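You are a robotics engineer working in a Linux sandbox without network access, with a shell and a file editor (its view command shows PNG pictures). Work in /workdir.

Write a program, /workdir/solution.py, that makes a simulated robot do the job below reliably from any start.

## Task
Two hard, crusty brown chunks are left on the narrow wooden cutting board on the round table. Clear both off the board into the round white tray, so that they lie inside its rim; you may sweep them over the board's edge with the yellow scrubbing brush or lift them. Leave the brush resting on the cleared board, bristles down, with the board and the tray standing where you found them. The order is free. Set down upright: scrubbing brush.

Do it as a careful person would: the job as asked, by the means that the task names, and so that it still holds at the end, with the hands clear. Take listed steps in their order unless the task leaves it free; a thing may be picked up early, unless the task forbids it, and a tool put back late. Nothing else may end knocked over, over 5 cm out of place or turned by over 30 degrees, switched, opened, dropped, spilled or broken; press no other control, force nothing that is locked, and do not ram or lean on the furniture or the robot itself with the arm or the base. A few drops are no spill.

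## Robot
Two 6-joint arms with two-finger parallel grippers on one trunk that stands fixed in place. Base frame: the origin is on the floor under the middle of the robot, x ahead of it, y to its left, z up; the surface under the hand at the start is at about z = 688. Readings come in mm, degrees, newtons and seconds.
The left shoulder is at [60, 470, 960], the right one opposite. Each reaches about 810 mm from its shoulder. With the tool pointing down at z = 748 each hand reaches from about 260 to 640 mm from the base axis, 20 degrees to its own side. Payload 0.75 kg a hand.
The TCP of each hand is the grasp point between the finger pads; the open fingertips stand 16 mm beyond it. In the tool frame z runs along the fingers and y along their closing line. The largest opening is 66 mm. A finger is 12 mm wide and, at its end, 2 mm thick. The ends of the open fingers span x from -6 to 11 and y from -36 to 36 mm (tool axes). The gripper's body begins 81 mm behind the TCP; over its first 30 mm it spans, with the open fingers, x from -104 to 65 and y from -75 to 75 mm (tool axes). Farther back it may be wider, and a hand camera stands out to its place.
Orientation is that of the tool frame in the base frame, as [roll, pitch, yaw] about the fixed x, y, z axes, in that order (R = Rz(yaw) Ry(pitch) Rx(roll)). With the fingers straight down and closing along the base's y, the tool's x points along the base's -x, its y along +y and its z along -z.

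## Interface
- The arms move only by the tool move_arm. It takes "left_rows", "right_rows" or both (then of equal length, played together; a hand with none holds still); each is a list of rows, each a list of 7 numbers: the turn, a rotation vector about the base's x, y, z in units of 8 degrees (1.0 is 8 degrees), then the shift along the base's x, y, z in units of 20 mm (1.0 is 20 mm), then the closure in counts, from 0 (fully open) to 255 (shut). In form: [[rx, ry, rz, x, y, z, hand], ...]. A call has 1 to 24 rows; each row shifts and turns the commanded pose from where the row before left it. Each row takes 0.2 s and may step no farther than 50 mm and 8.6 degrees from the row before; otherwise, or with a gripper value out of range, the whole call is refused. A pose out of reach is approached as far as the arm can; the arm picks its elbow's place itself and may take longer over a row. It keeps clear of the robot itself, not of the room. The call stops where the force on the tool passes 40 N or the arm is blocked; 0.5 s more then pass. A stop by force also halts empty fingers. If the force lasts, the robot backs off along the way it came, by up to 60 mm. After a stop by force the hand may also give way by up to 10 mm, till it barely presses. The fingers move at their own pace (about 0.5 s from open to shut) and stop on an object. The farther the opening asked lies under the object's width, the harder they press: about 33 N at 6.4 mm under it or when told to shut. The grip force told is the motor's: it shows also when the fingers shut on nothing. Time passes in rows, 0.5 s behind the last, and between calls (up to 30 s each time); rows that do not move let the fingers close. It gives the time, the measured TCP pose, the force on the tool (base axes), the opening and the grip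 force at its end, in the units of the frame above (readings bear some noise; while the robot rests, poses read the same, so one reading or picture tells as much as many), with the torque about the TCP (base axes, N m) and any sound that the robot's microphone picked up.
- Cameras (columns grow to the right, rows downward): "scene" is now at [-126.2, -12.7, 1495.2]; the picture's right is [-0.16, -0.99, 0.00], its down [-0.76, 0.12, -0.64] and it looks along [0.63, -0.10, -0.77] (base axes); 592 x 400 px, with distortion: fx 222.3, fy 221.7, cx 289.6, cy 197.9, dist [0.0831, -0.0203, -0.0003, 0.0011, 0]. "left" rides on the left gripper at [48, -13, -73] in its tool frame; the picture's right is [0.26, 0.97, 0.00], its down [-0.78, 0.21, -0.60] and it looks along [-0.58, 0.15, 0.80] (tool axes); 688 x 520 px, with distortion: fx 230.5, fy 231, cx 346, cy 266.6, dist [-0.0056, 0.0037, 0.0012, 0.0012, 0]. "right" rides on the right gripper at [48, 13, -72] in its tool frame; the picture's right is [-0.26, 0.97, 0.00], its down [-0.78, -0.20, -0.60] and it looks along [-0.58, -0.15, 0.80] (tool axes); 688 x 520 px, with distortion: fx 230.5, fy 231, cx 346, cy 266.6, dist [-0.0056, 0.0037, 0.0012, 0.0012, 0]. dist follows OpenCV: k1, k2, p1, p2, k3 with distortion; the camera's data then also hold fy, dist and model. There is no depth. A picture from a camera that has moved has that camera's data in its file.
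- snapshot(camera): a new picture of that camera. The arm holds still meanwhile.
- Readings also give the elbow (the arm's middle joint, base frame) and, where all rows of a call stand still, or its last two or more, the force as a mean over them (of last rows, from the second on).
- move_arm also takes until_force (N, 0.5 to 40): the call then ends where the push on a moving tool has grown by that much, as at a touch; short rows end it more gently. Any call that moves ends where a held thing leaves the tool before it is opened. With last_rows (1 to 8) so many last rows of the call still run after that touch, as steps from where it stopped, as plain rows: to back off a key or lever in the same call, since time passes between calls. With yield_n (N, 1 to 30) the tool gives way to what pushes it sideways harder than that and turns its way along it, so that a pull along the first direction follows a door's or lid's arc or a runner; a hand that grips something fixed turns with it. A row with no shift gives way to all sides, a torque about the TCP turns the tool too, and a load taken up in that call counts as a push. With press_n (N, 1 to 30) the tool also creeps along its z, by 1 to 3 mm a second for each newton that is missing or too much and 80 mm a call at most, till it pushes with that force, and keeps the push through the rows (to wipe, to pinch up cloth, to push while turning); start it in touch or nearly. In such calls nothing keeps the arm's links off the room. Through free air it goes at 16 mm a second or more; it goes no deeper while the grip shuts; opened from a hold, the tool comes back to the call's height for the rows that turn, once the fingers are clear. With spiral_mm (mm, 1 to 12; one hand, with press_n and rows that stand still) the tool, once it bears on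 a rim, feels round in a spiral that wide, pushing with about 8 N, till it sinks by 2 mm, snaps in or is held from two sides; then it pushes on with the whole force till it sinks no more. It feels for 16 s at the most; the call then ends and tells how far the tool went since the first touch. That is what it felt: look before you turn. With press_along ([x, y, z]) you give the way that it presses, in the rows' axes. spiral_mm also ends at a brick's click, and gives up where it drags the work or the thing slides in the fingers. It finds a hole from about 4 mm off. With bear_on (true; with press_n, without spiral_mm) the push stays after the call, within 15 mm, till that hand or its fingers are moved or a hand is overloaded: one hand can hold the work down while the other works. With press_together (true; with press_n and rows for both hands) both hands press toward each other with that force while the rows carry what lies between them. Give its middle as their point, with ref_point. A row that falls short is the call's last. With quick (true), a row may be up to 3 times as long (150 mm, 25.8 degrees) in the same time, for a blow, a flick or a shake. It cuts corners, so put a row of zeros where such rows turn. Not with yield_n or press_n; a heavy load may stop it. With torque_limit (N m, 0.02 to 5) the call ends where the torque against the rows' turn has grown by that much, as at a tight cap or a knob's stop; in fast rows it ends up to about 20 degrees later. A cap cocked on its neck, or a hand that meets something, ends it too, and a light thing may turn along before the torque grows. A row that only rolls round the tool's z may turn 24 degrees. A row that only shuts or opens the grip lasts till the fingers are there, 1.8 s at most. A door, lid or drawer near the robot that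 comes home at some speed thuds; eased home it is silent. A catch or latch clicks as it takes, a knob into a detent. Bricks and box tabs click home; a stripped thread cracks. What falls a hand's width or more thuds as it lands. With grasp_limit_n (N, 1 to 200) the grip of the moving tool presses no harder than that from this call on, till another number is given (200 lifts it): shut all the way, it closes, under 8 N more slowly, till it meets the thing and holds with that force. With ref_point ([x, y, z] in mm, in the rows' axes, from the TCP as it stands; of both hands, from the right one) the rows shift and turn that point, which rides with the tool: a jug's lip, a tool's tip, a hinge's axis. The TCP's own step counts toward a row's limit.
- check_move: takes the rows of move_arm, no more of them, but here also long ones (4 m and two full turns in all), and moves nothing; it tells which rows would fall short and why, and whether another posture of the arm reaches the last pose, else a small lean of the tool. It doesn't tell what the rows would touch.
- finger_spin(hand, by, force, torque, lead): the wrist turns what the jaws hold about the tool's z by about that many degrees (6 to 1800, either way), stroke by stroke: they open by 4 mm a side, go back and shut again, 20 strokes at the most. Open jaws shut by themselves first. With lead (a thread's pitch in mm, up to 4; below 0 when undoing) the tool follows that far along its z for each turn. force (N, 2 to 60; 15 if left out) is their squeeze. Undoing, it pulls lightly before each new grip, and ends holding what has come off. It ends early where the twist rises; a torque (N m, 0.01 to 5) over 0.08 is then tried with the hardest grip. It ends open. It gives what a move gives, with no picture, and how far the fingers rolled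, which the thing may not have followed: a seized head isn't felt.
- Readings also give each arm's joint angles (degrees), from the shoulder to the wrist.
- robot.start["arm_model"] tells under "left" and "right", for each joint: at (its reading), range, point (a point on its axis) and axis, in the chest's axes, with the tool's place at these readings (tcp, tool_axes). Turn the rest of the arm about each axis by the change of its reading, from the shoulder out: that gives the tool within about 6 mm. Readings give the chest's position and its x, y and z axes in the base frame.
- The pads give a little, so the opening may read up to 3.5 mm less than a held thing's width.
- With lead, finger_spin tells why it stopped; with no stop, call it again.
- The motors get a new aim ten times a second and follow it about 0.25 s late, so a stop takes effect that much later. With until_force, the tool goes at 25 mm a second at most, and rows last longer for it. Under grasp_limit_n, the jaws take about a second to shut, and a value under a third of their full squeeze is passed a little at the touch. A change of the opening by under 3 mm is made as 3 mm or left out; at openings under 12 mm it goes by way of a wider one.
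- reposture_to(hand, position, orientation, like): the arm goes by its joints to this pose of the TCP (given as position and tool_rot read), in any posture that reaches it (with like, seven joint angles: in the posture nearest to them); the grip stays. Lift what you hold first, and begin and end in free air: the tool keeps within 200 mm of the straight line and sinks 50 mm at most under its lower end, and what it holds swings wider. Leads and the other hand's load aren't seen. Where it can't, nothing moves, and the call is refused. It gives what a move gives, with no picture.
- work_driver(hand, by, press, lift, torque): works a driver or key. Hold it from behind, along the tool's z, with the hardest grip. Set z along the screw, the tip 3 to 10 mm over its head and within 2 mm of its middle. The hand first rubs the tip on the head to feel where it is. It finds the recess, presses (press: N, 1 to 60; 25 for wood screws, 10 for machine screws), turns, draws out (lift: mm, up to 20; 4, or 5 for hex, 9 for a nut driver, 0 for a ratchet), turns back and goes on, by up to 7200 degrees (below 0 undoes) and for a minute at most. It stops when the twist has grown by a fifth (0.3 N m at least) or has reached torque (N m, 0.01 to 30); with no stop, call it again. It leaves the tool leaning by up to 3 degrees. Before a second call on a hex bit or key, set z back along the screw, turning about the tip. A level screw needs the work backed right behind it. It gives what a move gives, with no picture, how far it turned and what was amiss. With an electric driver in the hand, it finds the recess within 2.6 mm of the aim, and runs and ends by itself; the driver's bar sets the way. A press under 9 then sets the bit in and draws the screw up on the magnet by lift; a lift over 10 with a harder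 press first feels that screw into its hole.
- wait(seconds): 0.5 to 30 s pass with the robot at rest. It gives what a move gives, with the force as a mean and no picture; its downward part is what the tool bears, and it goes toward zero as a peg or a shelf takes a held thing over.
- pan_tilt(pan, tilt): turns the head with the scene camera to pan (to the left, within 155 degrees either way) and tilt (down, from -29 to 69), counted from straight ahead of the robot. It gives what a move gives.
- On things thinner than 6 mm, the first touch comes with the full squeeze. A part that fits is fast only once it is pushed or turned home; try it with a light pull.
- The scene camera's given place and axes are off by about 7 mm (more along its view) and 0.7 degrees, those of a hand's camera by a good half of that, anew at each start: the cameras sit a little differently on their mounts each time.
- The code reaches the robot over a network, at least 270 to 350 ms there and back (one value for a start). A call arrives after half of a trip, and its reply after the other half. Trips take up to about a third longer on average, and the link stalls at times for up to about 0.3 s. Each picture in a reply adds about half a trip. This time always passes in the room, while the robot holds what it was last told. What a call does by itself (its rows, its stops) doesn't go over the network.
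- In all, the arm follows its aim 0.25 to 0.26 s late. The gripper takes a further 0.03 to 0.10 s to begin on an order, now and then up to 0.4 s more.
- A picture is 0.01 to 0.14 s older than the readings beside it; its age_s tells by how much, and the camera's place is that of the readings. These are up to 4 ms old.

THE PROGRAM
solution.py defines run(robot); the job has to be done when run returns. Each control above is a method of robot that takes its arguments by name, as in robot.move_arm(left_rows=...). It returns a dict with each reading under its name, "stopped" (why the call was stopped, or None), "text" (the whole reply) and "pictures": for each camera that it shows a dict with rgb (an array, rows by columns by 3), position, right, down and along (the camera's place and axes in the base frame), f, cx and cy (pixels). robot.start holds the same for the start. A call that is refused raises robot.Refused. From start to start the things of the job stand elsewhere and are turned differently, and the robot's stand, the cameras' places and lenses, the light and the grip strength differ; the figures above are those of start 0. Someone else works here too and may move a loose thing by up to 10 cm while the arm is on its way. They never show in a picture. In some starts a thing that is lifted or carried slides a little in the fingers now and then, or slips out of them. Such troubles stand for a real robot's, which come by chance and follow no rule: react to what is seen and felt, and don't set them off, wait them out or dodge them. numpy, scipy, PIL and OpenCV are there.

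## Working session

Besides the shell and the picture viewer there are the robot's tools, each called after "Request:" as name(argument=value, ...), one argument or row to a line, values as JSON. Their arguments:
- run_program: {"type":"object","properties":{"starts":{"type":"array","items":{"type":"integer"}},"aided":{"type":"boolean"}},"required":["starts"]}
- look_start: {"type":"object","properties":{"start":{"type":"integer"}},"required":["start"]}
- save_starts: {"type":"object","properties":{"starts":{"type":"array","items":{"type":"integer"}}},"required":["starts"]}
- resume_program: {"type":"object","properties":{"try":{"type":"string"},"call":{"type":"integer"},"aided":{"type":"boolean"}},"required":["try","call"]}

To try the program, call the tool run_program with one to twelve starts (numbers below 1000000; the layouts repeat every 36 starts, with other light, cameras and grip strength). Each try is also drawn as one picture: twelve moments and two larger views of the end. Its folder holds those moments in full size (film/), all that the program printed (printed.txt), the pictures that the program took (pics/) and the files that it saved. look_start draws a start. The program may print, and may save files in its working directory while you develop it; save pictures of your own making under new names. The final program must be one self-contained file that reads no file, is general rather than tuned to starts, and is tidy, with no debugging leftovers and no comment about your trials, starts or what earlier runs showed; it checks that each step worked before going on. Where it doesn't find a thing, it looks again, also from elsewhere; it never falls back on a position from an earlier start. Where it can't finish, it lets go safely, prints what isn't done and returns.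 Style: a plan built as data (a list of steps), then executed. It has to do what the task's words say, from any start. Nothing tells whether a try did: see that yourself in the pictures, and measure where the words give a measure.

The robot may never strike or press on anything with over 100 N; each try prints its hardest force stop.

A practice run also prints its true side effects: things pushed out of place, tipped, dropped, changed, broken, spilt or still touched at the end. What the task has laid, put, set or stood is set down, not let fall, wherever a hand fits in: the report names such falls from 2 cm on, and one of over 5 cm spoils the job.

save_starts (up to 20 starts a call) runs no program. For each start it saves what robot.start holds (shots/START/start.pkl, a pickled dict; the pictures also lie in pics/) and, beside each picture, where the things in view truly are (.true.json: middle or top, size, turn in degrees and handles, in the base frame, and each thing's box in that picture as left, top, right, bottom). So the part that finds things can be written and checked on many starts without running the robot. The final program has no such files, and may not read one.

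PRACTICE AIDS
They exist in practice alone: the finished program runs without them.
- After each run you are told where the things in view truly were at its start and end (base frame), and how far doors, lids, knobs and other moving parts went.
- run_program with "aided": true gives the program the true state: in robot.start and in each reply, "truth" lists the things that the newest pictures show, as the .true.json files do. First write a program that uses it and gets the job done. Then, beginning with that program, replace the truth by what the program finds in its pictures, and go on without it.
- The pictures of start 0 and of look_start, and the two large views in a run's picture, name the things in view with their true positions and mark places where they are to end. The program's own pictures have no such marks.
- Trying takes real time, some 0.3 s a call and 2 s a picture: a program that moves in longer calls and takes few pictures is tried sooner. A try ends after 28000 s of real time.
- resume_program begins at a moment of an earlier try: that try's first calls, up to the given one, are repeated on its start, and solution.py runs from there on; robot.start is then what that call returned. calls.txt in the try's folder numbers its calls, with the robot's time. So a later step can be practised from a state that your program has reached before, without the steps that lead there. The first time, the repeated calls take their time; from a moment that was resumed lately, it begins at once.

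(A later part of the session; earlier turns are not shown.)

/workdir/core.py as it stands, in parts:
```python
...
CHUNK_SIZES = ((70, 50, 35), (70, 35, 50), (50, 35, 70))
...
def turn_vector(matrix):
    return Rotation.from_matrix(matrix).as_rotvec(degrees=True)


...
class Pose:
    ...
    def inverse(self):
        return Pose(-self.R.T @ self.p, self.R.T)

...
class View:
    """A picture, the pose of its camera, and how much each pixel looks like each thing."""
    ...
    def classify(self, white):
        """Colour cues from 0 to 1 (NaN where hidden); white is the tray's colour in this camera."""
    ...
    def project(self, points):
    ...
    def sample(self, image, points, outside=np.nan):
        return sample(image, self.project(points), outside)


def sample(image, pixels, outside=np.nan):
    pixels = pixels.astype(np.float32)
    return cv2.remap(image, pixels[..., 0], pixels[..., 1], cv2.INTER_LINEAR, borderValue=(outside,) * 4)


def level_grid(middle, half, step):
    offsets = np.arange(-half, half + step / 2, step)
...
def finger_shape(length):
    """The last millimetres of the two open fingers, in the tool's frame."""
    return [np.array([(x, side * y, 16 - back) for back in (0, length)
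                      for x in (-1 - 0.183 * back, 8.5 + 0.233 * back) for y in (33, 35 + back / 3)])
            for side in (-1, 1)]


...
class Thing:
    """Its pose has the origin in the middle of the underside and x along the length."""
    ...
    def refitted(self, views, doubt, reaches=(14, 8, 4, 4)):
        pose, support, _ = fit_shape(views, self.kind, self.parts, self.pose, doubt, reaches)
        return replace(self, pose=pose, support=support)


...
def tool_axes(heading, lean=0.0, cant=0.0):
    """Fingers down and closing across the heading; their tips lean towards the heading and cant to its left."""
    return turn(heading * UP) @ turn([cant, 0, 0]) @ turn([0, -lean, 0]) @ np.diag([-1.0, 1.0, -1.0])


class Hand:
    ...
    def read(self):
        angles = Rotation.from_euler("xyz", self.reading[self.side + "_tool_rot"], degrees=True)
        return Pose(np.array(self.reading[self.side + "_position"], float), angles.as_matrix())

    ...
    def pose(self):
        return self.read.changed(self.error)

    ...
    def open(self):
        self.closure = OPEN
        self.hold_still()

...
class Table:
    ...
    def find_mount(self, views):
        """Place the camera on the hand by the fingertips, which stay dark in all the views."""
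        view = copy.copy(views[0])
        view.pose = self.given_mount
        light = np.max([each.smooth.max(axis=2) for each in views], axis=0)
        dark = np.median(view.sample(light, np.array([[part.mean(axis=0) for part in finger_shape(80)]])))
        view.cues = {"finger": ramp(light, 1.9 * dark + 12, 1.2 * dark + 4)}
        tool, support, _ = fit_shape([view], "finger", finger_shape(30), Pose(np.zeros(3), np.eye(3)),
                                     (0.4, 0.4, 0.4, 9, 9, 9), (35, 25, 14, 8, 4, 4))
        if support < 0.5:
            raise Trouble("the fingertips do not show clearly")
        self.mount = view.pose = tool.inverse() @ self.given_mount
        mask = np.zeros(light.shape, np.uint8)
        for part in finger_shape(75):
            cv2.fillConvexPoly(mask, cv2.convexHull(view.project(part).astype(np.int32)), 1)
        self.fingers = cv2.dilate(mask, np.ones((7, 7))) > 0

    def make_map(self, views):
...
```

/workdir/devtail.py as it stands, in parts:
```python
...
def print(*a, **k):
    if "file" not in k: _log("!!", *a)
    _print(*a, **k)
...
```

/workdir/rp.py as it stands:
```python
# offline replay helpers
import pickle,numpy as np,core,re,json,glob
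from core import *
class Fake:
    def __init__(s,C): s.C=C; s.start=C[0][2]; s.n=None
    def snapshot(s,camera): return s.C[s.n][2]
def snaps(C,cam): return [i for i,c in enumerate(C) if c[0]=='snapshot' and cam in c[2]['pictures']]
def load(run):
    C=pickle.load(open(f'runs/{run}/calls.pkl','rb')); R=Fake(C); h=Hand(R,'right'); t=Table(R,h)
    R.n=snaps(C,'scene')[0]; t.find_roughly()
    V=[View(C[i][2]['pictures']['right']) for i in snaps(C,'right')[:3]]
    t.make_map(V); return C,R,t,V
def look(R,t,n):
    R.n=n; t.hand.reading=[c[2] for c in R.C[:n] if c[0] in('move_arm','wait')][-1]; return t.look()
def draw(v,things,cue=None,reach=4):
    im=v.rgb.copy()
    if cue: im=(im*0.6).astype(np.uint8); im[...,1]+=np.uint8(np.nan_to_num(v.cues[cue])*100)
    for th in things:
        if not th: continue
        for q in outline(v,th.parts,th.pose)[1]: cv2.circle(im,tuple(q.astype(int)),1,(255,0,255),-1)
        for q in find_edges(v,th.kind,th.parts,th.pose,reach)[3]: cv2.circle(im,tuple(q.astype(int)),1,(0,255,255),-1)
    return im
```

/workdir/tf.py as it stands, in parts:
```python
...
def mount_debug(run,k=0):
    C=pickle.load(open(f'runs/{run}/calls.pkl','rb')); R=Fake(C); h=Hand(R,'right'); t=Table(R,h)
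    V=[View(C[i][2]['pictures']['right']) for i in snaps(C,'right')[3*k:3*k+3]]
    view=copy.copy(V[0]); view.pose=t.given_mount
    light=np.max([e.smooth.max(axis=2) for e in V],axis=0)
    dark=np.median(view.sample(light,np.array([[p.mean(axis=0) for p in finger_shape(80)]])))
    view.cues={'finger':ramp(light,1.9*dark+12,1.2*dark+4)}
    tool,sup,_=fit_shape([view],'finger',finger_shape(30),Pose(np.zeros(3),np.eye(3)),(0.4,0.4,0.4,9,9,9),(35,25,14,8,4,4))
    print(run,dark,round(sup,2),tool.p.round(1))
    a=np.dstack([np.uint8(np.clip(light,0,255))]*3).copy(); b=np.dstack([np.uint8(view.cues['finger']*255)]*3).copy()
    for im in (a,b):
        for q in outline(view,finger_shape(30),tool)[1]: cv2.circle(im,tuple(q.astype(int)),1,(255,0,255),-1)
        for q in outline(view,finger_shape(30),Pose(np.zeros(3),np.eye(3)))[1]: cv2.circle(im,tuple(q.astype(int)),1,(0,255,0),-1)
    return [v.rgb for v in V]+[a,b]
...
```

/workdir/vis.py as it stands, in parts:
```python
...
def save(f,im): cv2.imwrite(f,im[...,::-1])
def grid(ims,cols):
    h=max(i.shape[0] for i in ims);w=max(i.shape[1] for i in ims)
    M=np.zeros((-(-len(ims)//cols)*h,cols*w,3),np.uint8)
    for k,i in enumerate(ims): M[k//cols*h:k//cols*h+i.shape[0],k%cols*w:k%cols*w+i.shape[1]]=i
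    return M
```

View /workdir/v/a.png

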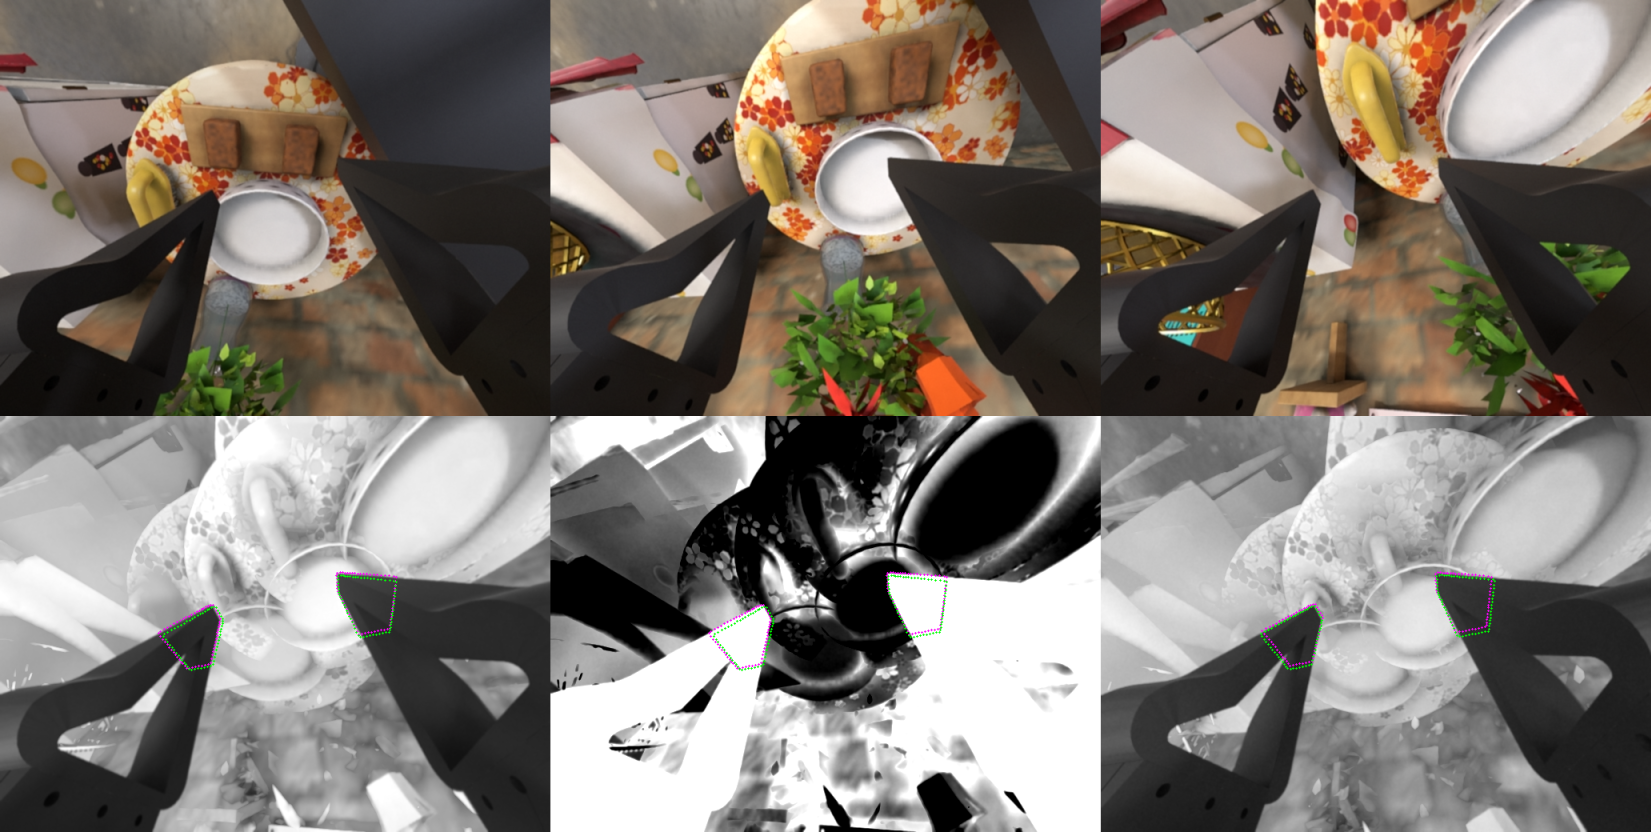

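```bash
cd /workdir && python3 - <<'E'
s=open('core.py').read()
def rep(a,b,n=1):
    global s
    assert s.count(a)==n,(s.count(a),a)
    s=s.replace(a,b)
rep('''        dark = np.median(view.sample(light, np.array([[part.mean(axis=0) for part in finger_shape(80)]])))
''','''        dark = np.median(light[view.silhouette(finger_shape(75)) > 0])
''')
rep('''        mask = np.zeros(light.shape, np.uint8)
        for part in finger_shape(75):
            cv2.fillConvexPoly(mask, cv2.convexHull(view.project(part).astype(np.int32)), 1)
        self.fingers = cv2.dilate(mask, np.ones((7, 7))) > 0
''','''        self.fingers = cv2.dilate(view.silhouette(finger_shape(75)), np.ones((7, 7))) > 0
''')
rep('''        return sample(image, self.project(points), outside)

''','''        return sample(image, self.project(points), outside)

    def silhouette(self, parts):
        mask = np.zeros(self.rgb.shape[:2], np.uint8)
        for part in parts:
            cv2.fillConvexPoly(mask, cv2.convexHull(self.project(part).astype(np.int32)), 1)
        return mask

''')
open('core.py','w').write(s)
s=open('tf.py').read()
rep("dark=np.median(view.sample(light,np.array([[p.mean(axis=0) for p in finger_shape(80)]])))","dark=np.median(light[view.silhouette(finger_shape(75))>0])")
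open('tf.py','w').write(s)
E
python3 tf.py; cut -c1-170 runs/015_start12/dev.txt | awk '/== choose_grip brush/{n++} n>=2' | head -90
```

```text
015_start15 43.619534 0.64 [ 2.3 -0.  -3.7]
015_start20 44.990025 0.64 [ 1.1  0.3 -2.2]
014_start0 45.09401 0.63 [-2.6  1.   2.6]
014_start2 50.07701 0.64 [-1.6  4.  -5.7]
014_start25 41.328434 0.63 [-2.6 -1.5  3.3]
014_start7 46.24594 0.64 [-7.1 -3.3  1.3]
015_start1 53.549484 0.64 [-0.3  5.2 -5.4]
015_start11 46.789642 0.63 [-1.1  0.9 -2.1]
015_start12 48.293365 0.63 [-6.2 -2.4  2.5]
015_start13 43.728172 0.63 [ 5.6 -1.3 -4.7]
015_start15 43.619534 0.64 [ 2.3 -0.  -3.7]
015_start18 42.11178 0.62 [ 1.9 -3.7 -2.3]
015_start20 44.990025 0.64 [ 1.1  0.3 -2.2]
015_start21 45.293346 0.61 [ 1.2 -3.3 -2.8]
015_start3 54.38246 0.63 [-2.8  2.  -0.8]
015_start4 52.31116 0.64 [-2.2 -2.  -5.6]
015_start5 45.438507 0.62 [ 2.9 -4.6 -2.4]
015_start8 47.042343 0.63 [-1.7 -1.6  2.1]
== choose_grip brush(163, 63, 84) p[ 695.2 -164.1  700.7] yaw -128.6 tilt 0 s 0.86
   grip [-3.  0. 70.] [-0.69  0.19 -0.69] tilt 46 goal [ 406. -139.  714.] 135 slack 36 77
== approach brush(163, 63, 84) p[ 695.2 -164.1  700.7] yaw -128.6 tilt 0 s 0.86
   play#153 8 t244.3 true[ 673.9 -178.7  881.7] lag[-6.6 -0.  -8.2] Fz2.5 gap66.1/0.1  off [-0.  1.  1. -3. -2. -8.]
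   play#154 2 t245.6 true[ 679.7 -178.8  865. ] lag[-3.3 -2.1 -5.2] Fz4.8 gap66.1/0.0  off [ 0. -0. -0.  3. -2. -0.]
   look err [-2.3  0.2  1.2 -3.7  1.  -1.4] n 54
   refit brush(163, 63, 84) p[ 698.6 -163.4  700.7] yaw -128.6 tilt 0 s 0.96 [0.  0.  0.1 3.5 0.7 0. ]
   play#156 5 t248.6 true[ 696.6 -164.1  822.8] lag[-4.9 -2.8 -6.3] Fz5.3 gap66.1/0.1  off [-0.  0. -0. -2. -1. -6.]
   look err [-2.2 -0.3  0.9 -4.6  1.9 -2.7] n 53
   refit brush(163, 63, 84) p[ 693.3 -167.3  700.7] yaw -127.6 tilt 0 s 0.95 [ 0.   0.   0.9 -3.7 -1.8  0. ]
   play#158 2 t251.1 true[ 696.6 -159.7  812.6] lag[-5.7 -0.4 -6.4] Fz5.8 gap66.1/0.0  off [-0. -0. -0. -1.  2. -0.]
   look err [-2.2 -0.2  0.9 -4.9  1.2 -2.3] n 48
   refit brush(163, 63, 84) p[ 695.7 -166.5  700.7] yaw -127.3 tilt 0 s 0.85 [ 0.   0.   0.3  0.2 -2.1  0. ]
   play#160 2 t253.4 true[ 697.5 -161.5  805. ] lag[-6.7  0.9 -7.1] Fz6.3 gap66.1/0.1  off [ 0.  0.  0. -1.  1. -1.]
== take brush(163, 63, 84) p[ 696.7 -165.3  700.7] yaw -127.3 tilt 0 s 0.86
   play#161 2 t254.7 true[ 698.5 -163.5  801.2] lag[-6.7  0.3 -5.9] Fz5.4 gap66.1/0.0  off [-0.  0.  0. -0. -1.  1.]
   play#162 2 t255.9 true[ 698.7 -163.7  794.6] lag[-6.6 -0.6 -7.5] Fz6.9 gap66.1/0.1  off [-0.  0.  0.  0. -1. -2.]
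   play#163 2 t257.1 true[ 700.5 -164.   790.2] lag[-4.  -1.5 -4. ] Fz6.4 gap66.1/0.1  off [-0. -0. -0.  2. -1.  1.]
   play#164 2 t258.3 true[ 699.6 -161.1  784.6] lag[-2.4  0.4 -2.3] Fz5.1 gap66.1/0.1  off [-0. -1. -0.  1.  2. -1.]
   play#165 2 t259.5 true[ 696.6 -160.6  777.6] lag[-3.4  3.  -0.3] Fz3.9 gap66.1/0.1  off [ 0. -0.  0. -2.  2. -2.]
   play#166 2 t260.7 true[ 695.6 -164.7  765.8] lag[-6.2  1.2 -6.4] Fz7.8 gap66.1/0.2  off [-0.  1.  0. -3. -2. -7.]
   look err [-2.2 -0.2  0.9 -4.9  1.2 -2.3] n 22
   refit brush(163, 63, 84) p[ 695.8 -165.9  700.7] yaw -129.4 tilt 0 s 0.66 [ 0.   0.  -2.1 -0.9 -0.7  0. ]
   play#168 3 t266.0 true[ 696.5 -165.6  765.9] lag[-5.3  0.3 -6.3] Fz6.6 gap22.0/3.8  
   play#169 3 t267.4 true[ 697.5 -166.   766. ] lag[-4.3 -0.1 -6.2] Fz3.2 gap21.7/22.4  
== carry brush(163, 63, 84) p[ 696.5 -165.1  700.7] yaw -129.4 tilt 0 s 0.86
   play#170 4 t269.1 true[ 697.4 -166.7  786.6] lag[ -9.1  -4.  -40.5] Fz-12.2 gap21.7/22.4  off [ -0.   1.  -0.   1.  -2. -12.]
   play#171 2 t270.4 true[ 697.3 -164.7  798.5] lag[ -8.2  -3.6 -41. ] Fz-11.1 gap21.7/22.4  off [-0.  0. -0.  1.  0. -0.]
   play#172 5 t272.2 true[ 649.3 -161.6  803.6] lag[ -6.9  -4.4 -36.4] Fz-10.3 gap21.7/22.8  off [-1. -0. -0.  1. -1.  5.]
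   play#173 5 t274.2 true[ 603.1 -163.6  803.8] lag[ -6.2  -4.1 -31.6] Fz-11.5 gap21.7/22.4  off [-1. -1.  0.  1.  0.  5.]
   play#174 6 t276.2 true[ 555.2 -174.6  804.2] lag[ -4.6  -2.7 -26.4] Fz-11.7 gap21.7/22.4  off [-1. -1.  0.  2.  1.  5.]
   play#175 6 t278.3 true[ 496.5 -177.2  803.2] lag[ -5.   -4.6 -22.2] Fz-10.3 gap21.7/22.5  off [-1. -0. -0. -0. -2.  4.]
   play#176 5 t280.2 true[ 443.  -161.   794.5] lag[-4.2 -3.1 -3.1] Fz3.1 gap21.7/22.4  off [-1.  0. -0. -4. -3. -4.]
   play#177 5 t282.1 true[ 405.6 -140.2  797.4] lag[-3.9 -3.6 -2.8] Fz2.8 gap21.7/22.5  off [-0.  0.  0. -0. -1. -2.]
== set_down brush(163, 63, 84) p[ 696.5 -165.1  700.7] yaw -129.4 tilt 0 s 0.86
   look err [-2.2 -0.2  0.9 -4.9  1.2 -2.3] n 1
   play#180 3 t284.9 true[ 406.7 -135.4  796.3] lag[ -6.2  -5.3 -21. ] Fz-8.8 gap21.7/22.5  off [ 0.  0. -1.  1.  4. -1.]
   play#181 2 t286.1 true[ 406.  -139.   792.3] lag[ -5.9  -5.1 -20. ] Fz-9.8 gap21.7/22.6  off [-0. -0. -0.  0.  0.  1.]
   play#182 2 t287.4 true[ 404.9 -141.9  781. ] lag[-2.2 -0.6 -0.3] Fz3.9 gap21.7/22.4  off [-1.  0.  0. -1. -3. -6.]
   play#183 2 t288.7 true[ 403.4 -143.3  772.1] lag[-3.9 -3.8 -1.4] Fz5.8 gap21.7/22.4  off [-1.  1.  0. -2. -4. -4.]
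   play#184 2 t290.0 true[ 405.9 -140.1  768.6] lag[-3.  -3.6  3.3] Fz10.6 gap21.7/22.4  off [-0. -0.  0.  0. -1.  2.]
   play#185 2 t291.2 true[ 408.4 -136.9  766.9] lag[-0.2 -1.4  6.6] Fz11.7 gap21.3/21.2  off [ 0. -1.  0.  3.  2.  3.]
   play#186 2 t292.4 true[ 408.9 -136.2  766.3] lag[ 3.1  1.6 11. ] Fz12.8 gap21.0/20.4  off [ 0. -1.  0.  3.  3.  4.]
   play#187 3 t294.2 true[ 405.9 -137.4  759.8] lag[0.1 0.4 4.5] Fz9.8 gap65.5/0.0  
   play#188 5 t296.1 true[ 405.2 -136.2  797.6] lag[ -4.6  -4.8 -19.4] Fz-9.0 gap65.8/0.0  off [-0.  1. -0. -1.  1. -7.]
   play#189 4 t297.8 true[ 373.  -136.6  876.4] lag[ -0.2  -0.3 -17.3] Fz-6.0 gap65.8/0.0  off [ 1. -0. -0.  4.  4.  2.]
== survey 
   play#190 16 t301.9 true[ 322.  -104.   986.1] lag[-2.6  0.3 -1.9] Fz-6.9 gap65.8/0.1  off [-0.  2. -1. -2.  1. 15.]
   look err [-3.  -2.8 -0.6  6.3 -3.9  0.7] n 292
   play#192 5 t304.9 true[ 423.4 -153.1 1010.8] lag[-1.6  1.  -1.4] Fz-7.8 gap65.8/0.0  off [0. 0. 0. 1. 1. 0.]
   look err [-3.4 -2.  -0.9  5.4 -4.9  0.7] n 445
   play#194 6 t308.3 true[ 527.  -240.5  957.4] lag[ -1.3   2.2 -11.6] Fz3.2 gap65.8/0.1  off [ 0. -1.  0. -1.  0.  7.]
   look err [-3.4 -1.1 -0.2  0.8 -3.8  0.4] n 323
   found
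      tray(260, 260, 52) p[534.    6.4 700.7] yaw 0.0 tilt 0 s 0.78
      board(260, 100, 13) p[ 405.9 -139.   700.7] yaw 134.8 tilt 0 s 0.70
      brush(163, 63, 84) p[ 423.5 -131.5  713.7] yaw 137.2 tilt 0 s 0.90
      chunk(70, 50, 35) p[525.5 -52.9 702.7] yaw 52.1 tilt 13 s 0.91
      chunk(70, 50, 35) p[476.2  11.9 699.7] yaw 49.8 tilt 12 s 0.86 []
!! Done: both chunks lie in the tray and the brush stands on the board.
```

```bash
cd /workdir && grep -E "^      board|!!|== " runs/015_start1/dev.txt | cut -c1-120 | grep -vE "approach|take|let_go"; cut -c1-150 runs/015_start1/dev.txt | awk '/== set_down brush/{n++} n>=1' | head -14; echo; cut -c1-150 runs/015_start3/dev.txt | awk '/== take chunk/{n++} n>=3' | head -75
```

```text
== survey 
      board(260, 100, 13) p[330.9 -67.4 697. ] yaw 134.9 tilt 0 s 0.85
== choose_grip chunk(70, 50, 35) p[ 374.7 -108.4  706.6] yaw 45.4 tilt 1 s 0.98
== carry chunk(70, 50, 35) p[ 375.6 -107.9  706.6] yaw 44.2 tilt 1 s 0.98
== set_down chunk(70, 50, 35) p[ 375.6 -107.9  706.6] yaw 44.2 tilt 1 s 0.98
== choose_grip chunk(70, 50, 35) p[289.7 -23.5 710. ] yaw 44.8 tilt 0 s 0.97
== carry chunk(70, 50, 35) p[290.2 -24.7 710. ] yaw 45.1 tilt 0 s 0.97
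!! Trouble: the right arm was stopped (stopped in row 5 (right hand): the held thing left the tool; the commanded pose i
== survey 
      board(260, 100, 13) p[335.9 -66.2 697. ] yaw 133.0 tilt 0 s 0.87
== choose_grip chunk(70, 50, 35) p[299.  -16.3 710. ] yaw 43.3 tilt 0 s 0.98
== carry chunk(70, 50, 35) p[299.2 -16.9 710. ] yaw 44.0 tilt 0 s 0.98
== set_down chunk(70, 50, 35) p[299.2 -16.9 710. ] yaw 44.0 tilt 0 s 0.98
== survey 
      board(260, 100, 13) p[335.8 -66.1 697. ] yaw 132.9 tilt 0 s 0.94
== choose_grip brush(163, 63, 84) p[ 551.6 -120.1  697. ] yaw 41.5 tilt 0 s 0.98
== carry brush(163, 63, 84) p[ 551.3 -119.7  697. ] yaw 40.4 tilt 0 s 0.98
== set_down brush(163, 63, 84) p[ 551.3 -119.7  697. ] yaw 40.4 tilt 0 s 0.98
== survey 
      board(260, 100, 13) p[335.7 -65.9 697. ] yaw 132.9 tilt 0 s 0.86
!! Done: both chunks lie in the tray and the brush stands on the board.
== set_down brush(163, 63, 84) p[ 551.3 -119.7  697. ] yaw 40.4 tilt 0 s 0.98
   look err [-3.  -1.6  1.2 -3.2 -1.1 -3.3] n 25
   play#145 2 t232.6 true[332.5 -63.5 792.7] lag[ 1.1 -1.2  4.1] Fz1.7 gap20.6/20.7  off [-0.  0. -0. -0. -0. -1.]
   play#146 2 t233.9 true[330.7 -63.8 783.5] lag[-0.  -0.1  6.4] Fz3.0 gap20.6/20.6  off [-1.  0. -0. -2. -1. -4.]
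   play#147 2 t235.1 true[331.2 -62.5 775. ] lag[-0.9  1.9  7.7] Fz3.9 gap20.6/20.6  off [-0.  0.  0. -2.  1. -4.]
   play#148 2 t236.4 true[333.1 -61.7 769.3] lag[ 0.2  4.9 11.9] Fz8.2 gap20.6/20.1  off [ 0. -0.  0.  0.  1. -1.]
   play#149 3 t238.2 true[333.5 -63.2 766.9] lag[0.6 3.4 9.5] Fz4.5 gap66.0/0.0  
   play#150 5 t240.1 true[333.7 -62.6 805.6] lag[ -2.8  -2.2 -14.3] Fz-9.0 gap66.0/0.2  off [-0.  0. -0.  0.  1. -6.]
   play#151 4 t241.8 true[317.8 -76.1 884.4] lag[ 4.8  4.  -9.5] Fz-2.6 gap66.0/0.1  off [ 1. -1.  0.  8.  6.  5.]
== survey 
   play#152 17 t246.0 true[267.7 -59.9 980.9] lag[3.2 3.1 4.5] Fz-6.3 gap66.0/0.1  off [-1.  2. -1. -2. -1. 14.]
   look err [-2.3 -3.   0.3  3.1 -1.9 -0.7] n 371
   play#154 5 t249.4 true[ 373.3  -91.9 1001.1] lag[0.7 4.5 6.6] Fz-7.3 gap66.0/0.0  off [-1.  1.  1. -2.  2. -6.]
   look err [-2.8 -2.4 -0.1  2.6 -2.6 -1. ] n 460

== take chunk(70, 50, 35) p[ 422.5 -142.2  708.6] yaw 42.9 tilt 0 s 0.95
   play#85 2 t137.8 true[ 421.3 -142.   764.2] lag[-1.1  1.7  4.9] Fz4.3 gap65.9/0.1  off [ 0.  0.  0. -1.  0. -1.]
   play#86 2 t139.0 true[ 422.5 -143.7  759. ] lag[-1.1  0.2  4.7] Fz5.3 gap65.9/0.0  off [-0.  0. -0. -0. -2. -0.]
   play#87 2 t140.2 true[ 423.1 -142.2  754.2] lag[-0.5  0.1  4.9] Fz6.0 gap65.9/0.0  off [ 0. -0.  0.  1. -0.  0.]
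   play#88 2 t141.5 true[ 421.9 -143.7  748.5] lag[-1.2 -1.4  4.2] Fz7.4 gap65.9/0.0  off [-0.  0. -0. -1. -2. -1.]
   play#89 2 t142.8 true[ 424.5 -141.6  744. ] lag[ 0.8 -0.8  4.7] Fz5.8 gap65.9/0.1  off [ 0. -0. -0.  2.  1.  0.]
   play#90 2 t144.1 true[ 423.4 -141.4  739.9] lag[1.7 0.  5.6] Fz7.4 gap65.9/0.1  off [ 0. -0.  0.  1.  1.  1.]
   play#91 2 t145.4 true[ 422.3 -142.6  734.3] lag[ 1.5 -0.4  4.4] Fz5.4 gap65.9/0.0  off [-0.  0.  0. -0. -0. -1.]
   look err [ 4.9 -1.  -4.8  5.3 -0.1  5.5] n 104
   refit chunk(70, 50, 35) p[ 422.5 -141.7  708.6] yaw 43.0 tilt 0 s 0.80 [ 0.   0.   0.  -0.   0.5  0. ]
   play#93 3 t149.1 true[ 422.8 -140.8  734.7] lag[1.2 1.  4.5] Fz4.0 gap48.8/3.2  
   play#94 3 t150.6 true[ 422.8 -140.7  734.7] lag[1.2 1.1 4.5] Fz5.0 gap47.6/8.5  
== carry chunk(70, 50, 35) p[ 422.5 -141.7  708.6] yaw 43.0 tilt 0 s 0.95
   play#95 5 t152.4 true[ 424.9 -138.4  792.8] lag[ -4.4  -3.  -16.4] Fz-10.8 gap47.6/8.1  off [ 0. -0.  0.  2.  3. -1.]
   play#96 6 t154.5 true[462.9 -81.3 791.6] lag[-0.2 -2.9  1.3] Fz1.5 gap47.6/8.8  off [-0.  1. -0. -1. -4. -2.]
   play#97 6 t156.5 true[504.3 -13.4 790.7] lag[ 0.3 -3.7 -1.7] Fz0.8 gap47.6/8.6  off [ 0. -0.  0.  0. -1. -3.]
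== set_down chunk(70, 50, 35) p[ 422.5 -141.7  708.6] yaw 43.0 tilt 0 s 0.95
   look err [ 5.1 -0.8 -3.2  1.1  0.8  4.4] n 48
   play#100 5 t160.0 true[501.8 -12.4 745.5] lag[-1.8 -3.4 -1.8] Fz4.5 gap47.6/8.7  off [-0.  0.  0. -2.  0. -0.]
   play#101 2 t161.2 true[503.9 -11.5 739.8] lag[-1.7 -2.3 -2.5] Fz4.4 gap47.6/8.7  off [-0.  0. -0.  0.  1. -1.]
   play#102 2 t162.5 true[505.4  -9.4 739.1] lag[-0.2  1.   1.8] Fz3.7 gap47.6/8.7  off [ 0. -0.  0.  2.  3.  4.]
   play#103 2 t163.7 true[503.9 -11.2 733.8] lag[-0.1  2.4  1.5] Fz2.7 gap47.6/8.9  off [ 0. -0. -0.  0.  1. -0.]
   play#104 2 t165.0 true[502.3 -14.4 726.6] lag[-0.6  1.8  3.6] Fz4.9 gap47.6/8.0  off [-0.  0. -0. -2. -2. -2.]
   play#105 2 t166.4 true[504.4 -12.5 725. ] lag[-0.1  2.   7. ] Fz10.0 gap47.6/8.9  off [-0. -0. -0.  1.  0.  3.]
   play#106 2 t167.7 true[505.  -11.9 724.2] lag[ 1.1  2.7 11.2] Fz13.7 gap48.0/8.6  off [ 0. -0. -0.  1.  1.  4.]
   play#107 3 t169.3 true[503.8 -11.4 721.3] lag[-0.1  3.2  8.3] Fz11.6 gap65.5/0.1  
   play#108 6 t171.3 true[507.5 -10.1 759.9] lag[ -5.   -4.3 -28.2] Fz-9.4 gap65.9/0.1  off [ 0. -0. -0.  4.  1. -6.]
   play#109 4 t173.0 true[479.7 -40.9 837.3] lag[  1.4  -0.1 -20.4] Fz-5.9 gap65.9/0.1  off [ 0. -0. -0.  6.  4.  8.]
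== survey 
   play#110 9 t175.6 true[303.9 -79.8 970.9] lag[  6.1   0.3 -15. ] Fz-7.7 gap65.9/0.3  off [-0. -0. -0.  5.  0.  5.]
   look err [ 5.1  0.5 -2.5 -3.4  6.7 -0.2] n 442
   play#112 5 t178.8 true[ 395.8 -119.9 1016.9] lag[ 0.   3.1 -3.6] Fz-7.4 gap65.9/0.2  off [ 1. -0.  1. -6.  3. 11.]
   look err [ 5.2 -0.4 -1.8  0.6  5.4  0.5] n 524
   play#114 6 t182.4 true[ 513.5 -202.5  953.6] lag[-0.4  3.9 -4.3] Fz3.0 gap65.9/0.1  off [ 0. -1. -0. -1.  0.  8.]
   look err [ 5.2 -1.8 -2.6  3.6  2.4  2.3] n 379
   found
      tray(260, 260, 52) p[500.5  44.6 695.6] yaw 0.0 tilt 0 s 0.95
      board(260, 100, 13) p[ 374.4 -104.5  695.6] yaw 135.9 tilt 0 s 0.94
      brush(163, 63, 84) p[ 598.8 -165.1  695.6] yaw -120.5 tilt 0 s 0.97
      chunk(70, 50, 35) p[502.  -15.6 701. ] yaw 54.2 tilt 16 s 0.89
      chunk(70, 50, 35) p[458.3  52.1 695.3] yaw 51.8 tilt 8 s 0.89 []
== choose_grip brush(163, 63, 84) p[ 598.8 -165.1  695.6] yaw -120.5 tilt 0 s 0.97
   grip [-3.  0. 70.] [-0.44  0.   -0.9 ] tilt 26 goal [ 374. -104.  709.] 136 slack 48 102
== approach brush(163, 63, 84) p[ 598.8 -165.1  695.6] yaw -120.5 tilt 0 s 0.97
   play#117 6 t188.9 true[ 592.4 -178.2  885.2] lag[-0.4  1.5  0.1] Fz-0.8 gap65.9/0.0  off [-0.  1. -1. -0. -2. -7.]
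   play#118 2 t190.2 true[ 594.1 -174.8  868.4] lag[1.6 2.6 4.9] Fz5.6 gap65.9/0.1  off [0. 0. 0. 2. 1. 1.]
   look err [ 4.6 -2.2 -4.1  6.3 -2.7  5.6] n 197
   refit brush(163, 63, 84) p[ 598.9 -165.8  695.6] yaw -121.2 tilt 0 s 0.98 [ 0.   0.  -0.7  0.1 -0.7  0. ]
   play#120 6 t193.5 true[ 596.4 -166.7  814.4] lag[-2.  -0.9  0.8] Fz2.8 gap65.9/0.0  off [-1.  1. -0. -4. -4. -9.]
   play#121 2 t194.7 true[ 602.6 -161.6  823.1] lag[-0.1  0.3  0.4] Fz2.6 gap65.9/0.0  off [ 0. -0.  0.  2.  1. -0.]
   look err [ 4.4 -2.1 -4.3  6.5 -3.3  5.7] n 181
   refit brush(163, 63, 84) p[ 599.9 -164.1  695.6] yaw -121.3 tilt 0 s 0.96 [ 0.   0.  -0.1  0.8  1.3  0. ]
   play#123 3 t197.3 true[ 602.  -162.3  808.5] lag[1.9 1.1 4.2] Fz5.0 gap65.9/0.0  off [ 0. -0. -0.  1.  1.  1.]
   look err [ 4.3 -2.1 -4.5  7.3 -3.5  5.8] n 173
   refit brush(163, 63, 84) p[ 599.5 -164.7  695.6] yaw -121.2 tilt 0 s 0.95 [0.  0.  0.1 0.3 0.7 0. ]
   play#125 2 t199.8 true[ 600.5 -162.9  799.1] lag[2.1 1.1 4.3] Fz5.3 gap65.9/0.1  off [-0. -0.  0. -0. -0. -1.]
== take brush(163, 63, 84) p[ 599.1 -165.3  695.6] yaw -121.2 tilt 0 s 0.97
   play#126 2 t201.0 true[ 599.5 -162.7  793. ] lag[1.2 1.2 4. ] Fz5.5 gap65.9/0.1  off [-0.  0.  0. -1.  0. -1.]
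   play#127 2 t202.2 true[ 599.1 -163.   786.4] lag[-0.3  0.9  2.7] Fz4.9 gap65.9/0.0  off [-0.  0.  0. -2. -0. -2.]
   play#128 2 t203.5 true[ 598.4 -162.9  779.9] lag[-2.3  0.8  1.8] Fz4.8 gap65.9/0.2  off [-0.  1.  0. -2. -0. -2.]
   play#129 2 t204.7 true[ 602.4 -161.1  776. ] lag[-0.2  2.6  4.3] Fz5.5 gap65.9/0.1  off [ 0. -1. -0.  2.  2.  1.]
   play#130 2 t206.1 true[ 600.8 -162.5  771.8] lag[-0.   2.8  5.1] Fz4.9 gap65.9/0.0  off [ 0. -0. -0.  0.  0.  1.]
   play#131 2 t207.3 true[ 599.  -163.4  762.9] lag[-1.6  2.2  1.2] Fz5.3 gap65.9/0.0  off [-0.  0.  0. -2. -1. -4.]
   look err [ 4.  -2.4 -4.8  7.7 -4.4  5.7] n 98
   refit brush(163, 63, 84) p[ 598.4 -166.1  695.6] yaw -121.4 tilt 0 s 0.87 [ 0.   0.  -0.2 -0.7 -0.7  0. ]
   play#133 3 t212.8 true[ 599.1 -164.2  762.3] lag[-1.9  2.3  0.7] Fz4.4 gap21.8/3.9  
   play#134 3 t214.3 true[ 599.2 -164.2  762.3] lag[-1.8  2.3  0.7] Fz3.6 gap21.4/23.9  
== carry brush(163, 63, 84) p[ 598.9 -165.2  695.6] yaw -121.4 tilt 0 s 0.97
   play#135 4 t215.9 true[ 599.8 -164.7  785.9] lag[ -8.6  -1.6 -31.3] Fz-9.3 gap21.4/24.0  off [-1.  1. -0.  0. -0. -9.]
   play#136 2 t217.1 true[ 601.1 -163.   797.2] lag[ -7.   -0.2 -29.4] Fz-9.5 gap21.4/24.2  off [-0. -0.  0.  2.  1.  2.]
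   play#137 7 t219.5 true[ 557.8 -154.3  801.8] lag[ -4.   -2.1 -22.9] Fz-7.4 gap21.4/23.8  off [-1. -1. -0.  3. -2.  7.]
   play#138 7 t221.7 true[ 512.2 -148.8  799. ] lag[ -2.3  -2.2 -19.2] Fz-10.2 gap21.4/24.6  off [-1. -1. -0.  2. -0.  4.]
   play#139 7 t223.9 true[ 464.3 -140.7  797.6] lag[ -0.9  -2.3 -16.9] Fz-10.1 gap20.7/22.1  off [-1. -1. -0.  1. -0.  2.]
   play#140 7 t226.1 true[ 416.  -126.5  788.8] lag[ 1.8 -2.5  2.3] Fz2.6 gap20.7/21.7  off [-1.  1.  0. -3. -6. -6.]
   play#141 2 t227.4 true[ 417.6 -119.6  793.7] lag[ -2.2  -5.8 -13.3] Fz-6.8 gap20.7/21.9  off [-0.  0. -0. -1.  1. -2.]
```

```bash
cd /workdir && cat > th.py <<'E'
# in-hand fit on the picture taken before setting down
from rp import *
import sys,vis
ims=[]
for run in sys.argv[1:]:
    try: C,R,t,V=load(run)
    except Exception as e: print(run,e); continue
    txt=open(f'runs/{run}/dev.txt').read()
    lean=None
    for m in re.finditer(r'tilt (\d+) goal(?:(?!== choose_grip).)*?== set_down chunk(?:(?!play#).)*play#(\d+)',txt,re.S):
        lean,n=int(m.group(1)),int(m.group(2))-1
        v=View(C[n][2]['pictures']['right']); v.pose=t.mount; v.hidden=t.fingers; v.classify(t.white)
        grip=Pose(np.array([0,0,27.]),tool_axes(0,lean))
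        c=Thing('chunk',CHUNK_SIZES[0],grip.inverse())
        f=c.refitted([v],(2,10,2,20,2,8),(40,24,14,8,6))
        d=c.pose.inverse()@f.pose
        print(run,n,lean,round(f.support,2),d.p.round(1),turn_vector(d.R).round(1))
        im=draw(v,[f],reach=6); cv2.putText(im,f'{run} {n}',(5,20),0,0.7,(0,255,255),2); ims.append(im)
vis.save('v/a.png',cv2.resize(vis.grid(ims[:12],4),None,fx=0.6,fy=0.6,interpolation=cv2.INTER_AREA))
E
python3 th.py 015_start3 015_start12 015_start13 015_start21 015_start1 015_start4 015_start5 015_start8 015_start11 015_start18 014_start0 014_start2 014_start7 014_start25
```

```text
015_start3 65 30 0.91 [ 5.9 -1.5 -2.1] [-0.3 -2.3  0.2]
015_start3 99 25 0.87 [ 2.1 -1.4 -2.6] [ 0.6 -0.8 -0. ]
015_start12 37 20 0.99 [-3.  -1.7 -0.1] [ 5.8 -0.4  1.3]
015_start12 119 20 0.86 [ 1.8 -2.  -5.1] [ 0.4 -2.1 -0.2]
015_start13 36 25 0.99 [ 4.5 -1.7 -5. ] [ 0.6 -1.3  0.7]
015_start13 99 25 0.79 [ 0.1 -2.  -3.4] [ 0.1 -0.2  0.2]
015_start21 36 25 0.96 [ 0.5 -2.  -5. ] [0.5 0.3 0.1]
015_start21 72 25 0.88 [ 3.6 -1.7 -6.2] [0.8 0.2 0.5]
015_start1 35 20 0.97 [-0.1 -0.9 -0.7] [0.9 0.6 0.3]
015_start1 101 25 0.89 [  2.5  -1.  -10.8] [ 0.8 -3.9  0.5]
015_start4 35 20 0.96 [ 2.5 -1.7 -4.5] [ 0.6 -0.9  0.6]
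015_start4 72 25 0.98 [ 3.6 -2.1  1.3] [-0.2 -2.3 -0. ]
015_start5 35 20 0.96 [ 3.4 -1.6 -7.4] [ 0.9 -0.6  0.5]
015_start5 71 25 0.86 [-0.7 -2.  -4.2] [0.2 0.4 0.1]
015_start8 35 20 0.99 [ 1.3 -1.5 -5.6] [ 0.5 -1.   0.3]
015_start8 72 20 0.99 [ 0.7 -1.7 -6. ] [ 0.2 -0.6  0. ]
015_start11 36 20 0.99 [ 1.6 -1.6 -4.9] [ 0.3  0.1 -0.2]
015_start11 72 20 0.84 [ 0.9 -1.7 -5.1] [ 0.4 -0.8 -0.2]
015_start18 35 20 0.98 [ 2.4 -2.  -5.4] [ 0.4 -1.1 -0.1]
015_start18 73 15 0.84 [ 2.7 -1.8 -5. ] [ 1.1 -2.   0.5]
014_start0 35 20 0.95 [ 2.7 -1.6 -5. ] [ 0.7 -1.3 -0. ]
014_start0 71 25 0.84 [ 0.7 -1.8 -5. ] [ 0.1 -1.5  0.4]
014_start2 35 20 0.96 [ 5.  -0.8 -4.6] [ 1.1 -1.1  0.4]
014_start2 71 25 0.89 [-0.1 -1.1 -3.2] [ 0.2 -0.2  0.2]
014_start7 94 20 0.98 [ 2.7 -2.  -4.8] [ 0.9 -0.4  0.4]
014_start7 127 20 0.88 [ 0.1 -2.1 -4.3] [ 1.2 -0.4  0.4]
014_start25 35 20 0.98 [  1.9  -1.8 -13.3] [ 0.6 -3.6  0. ]
014_start25 74 15 0.91 [  0.3  -1.1 -17.6] [ 1.8 -5.5  0.2]
```

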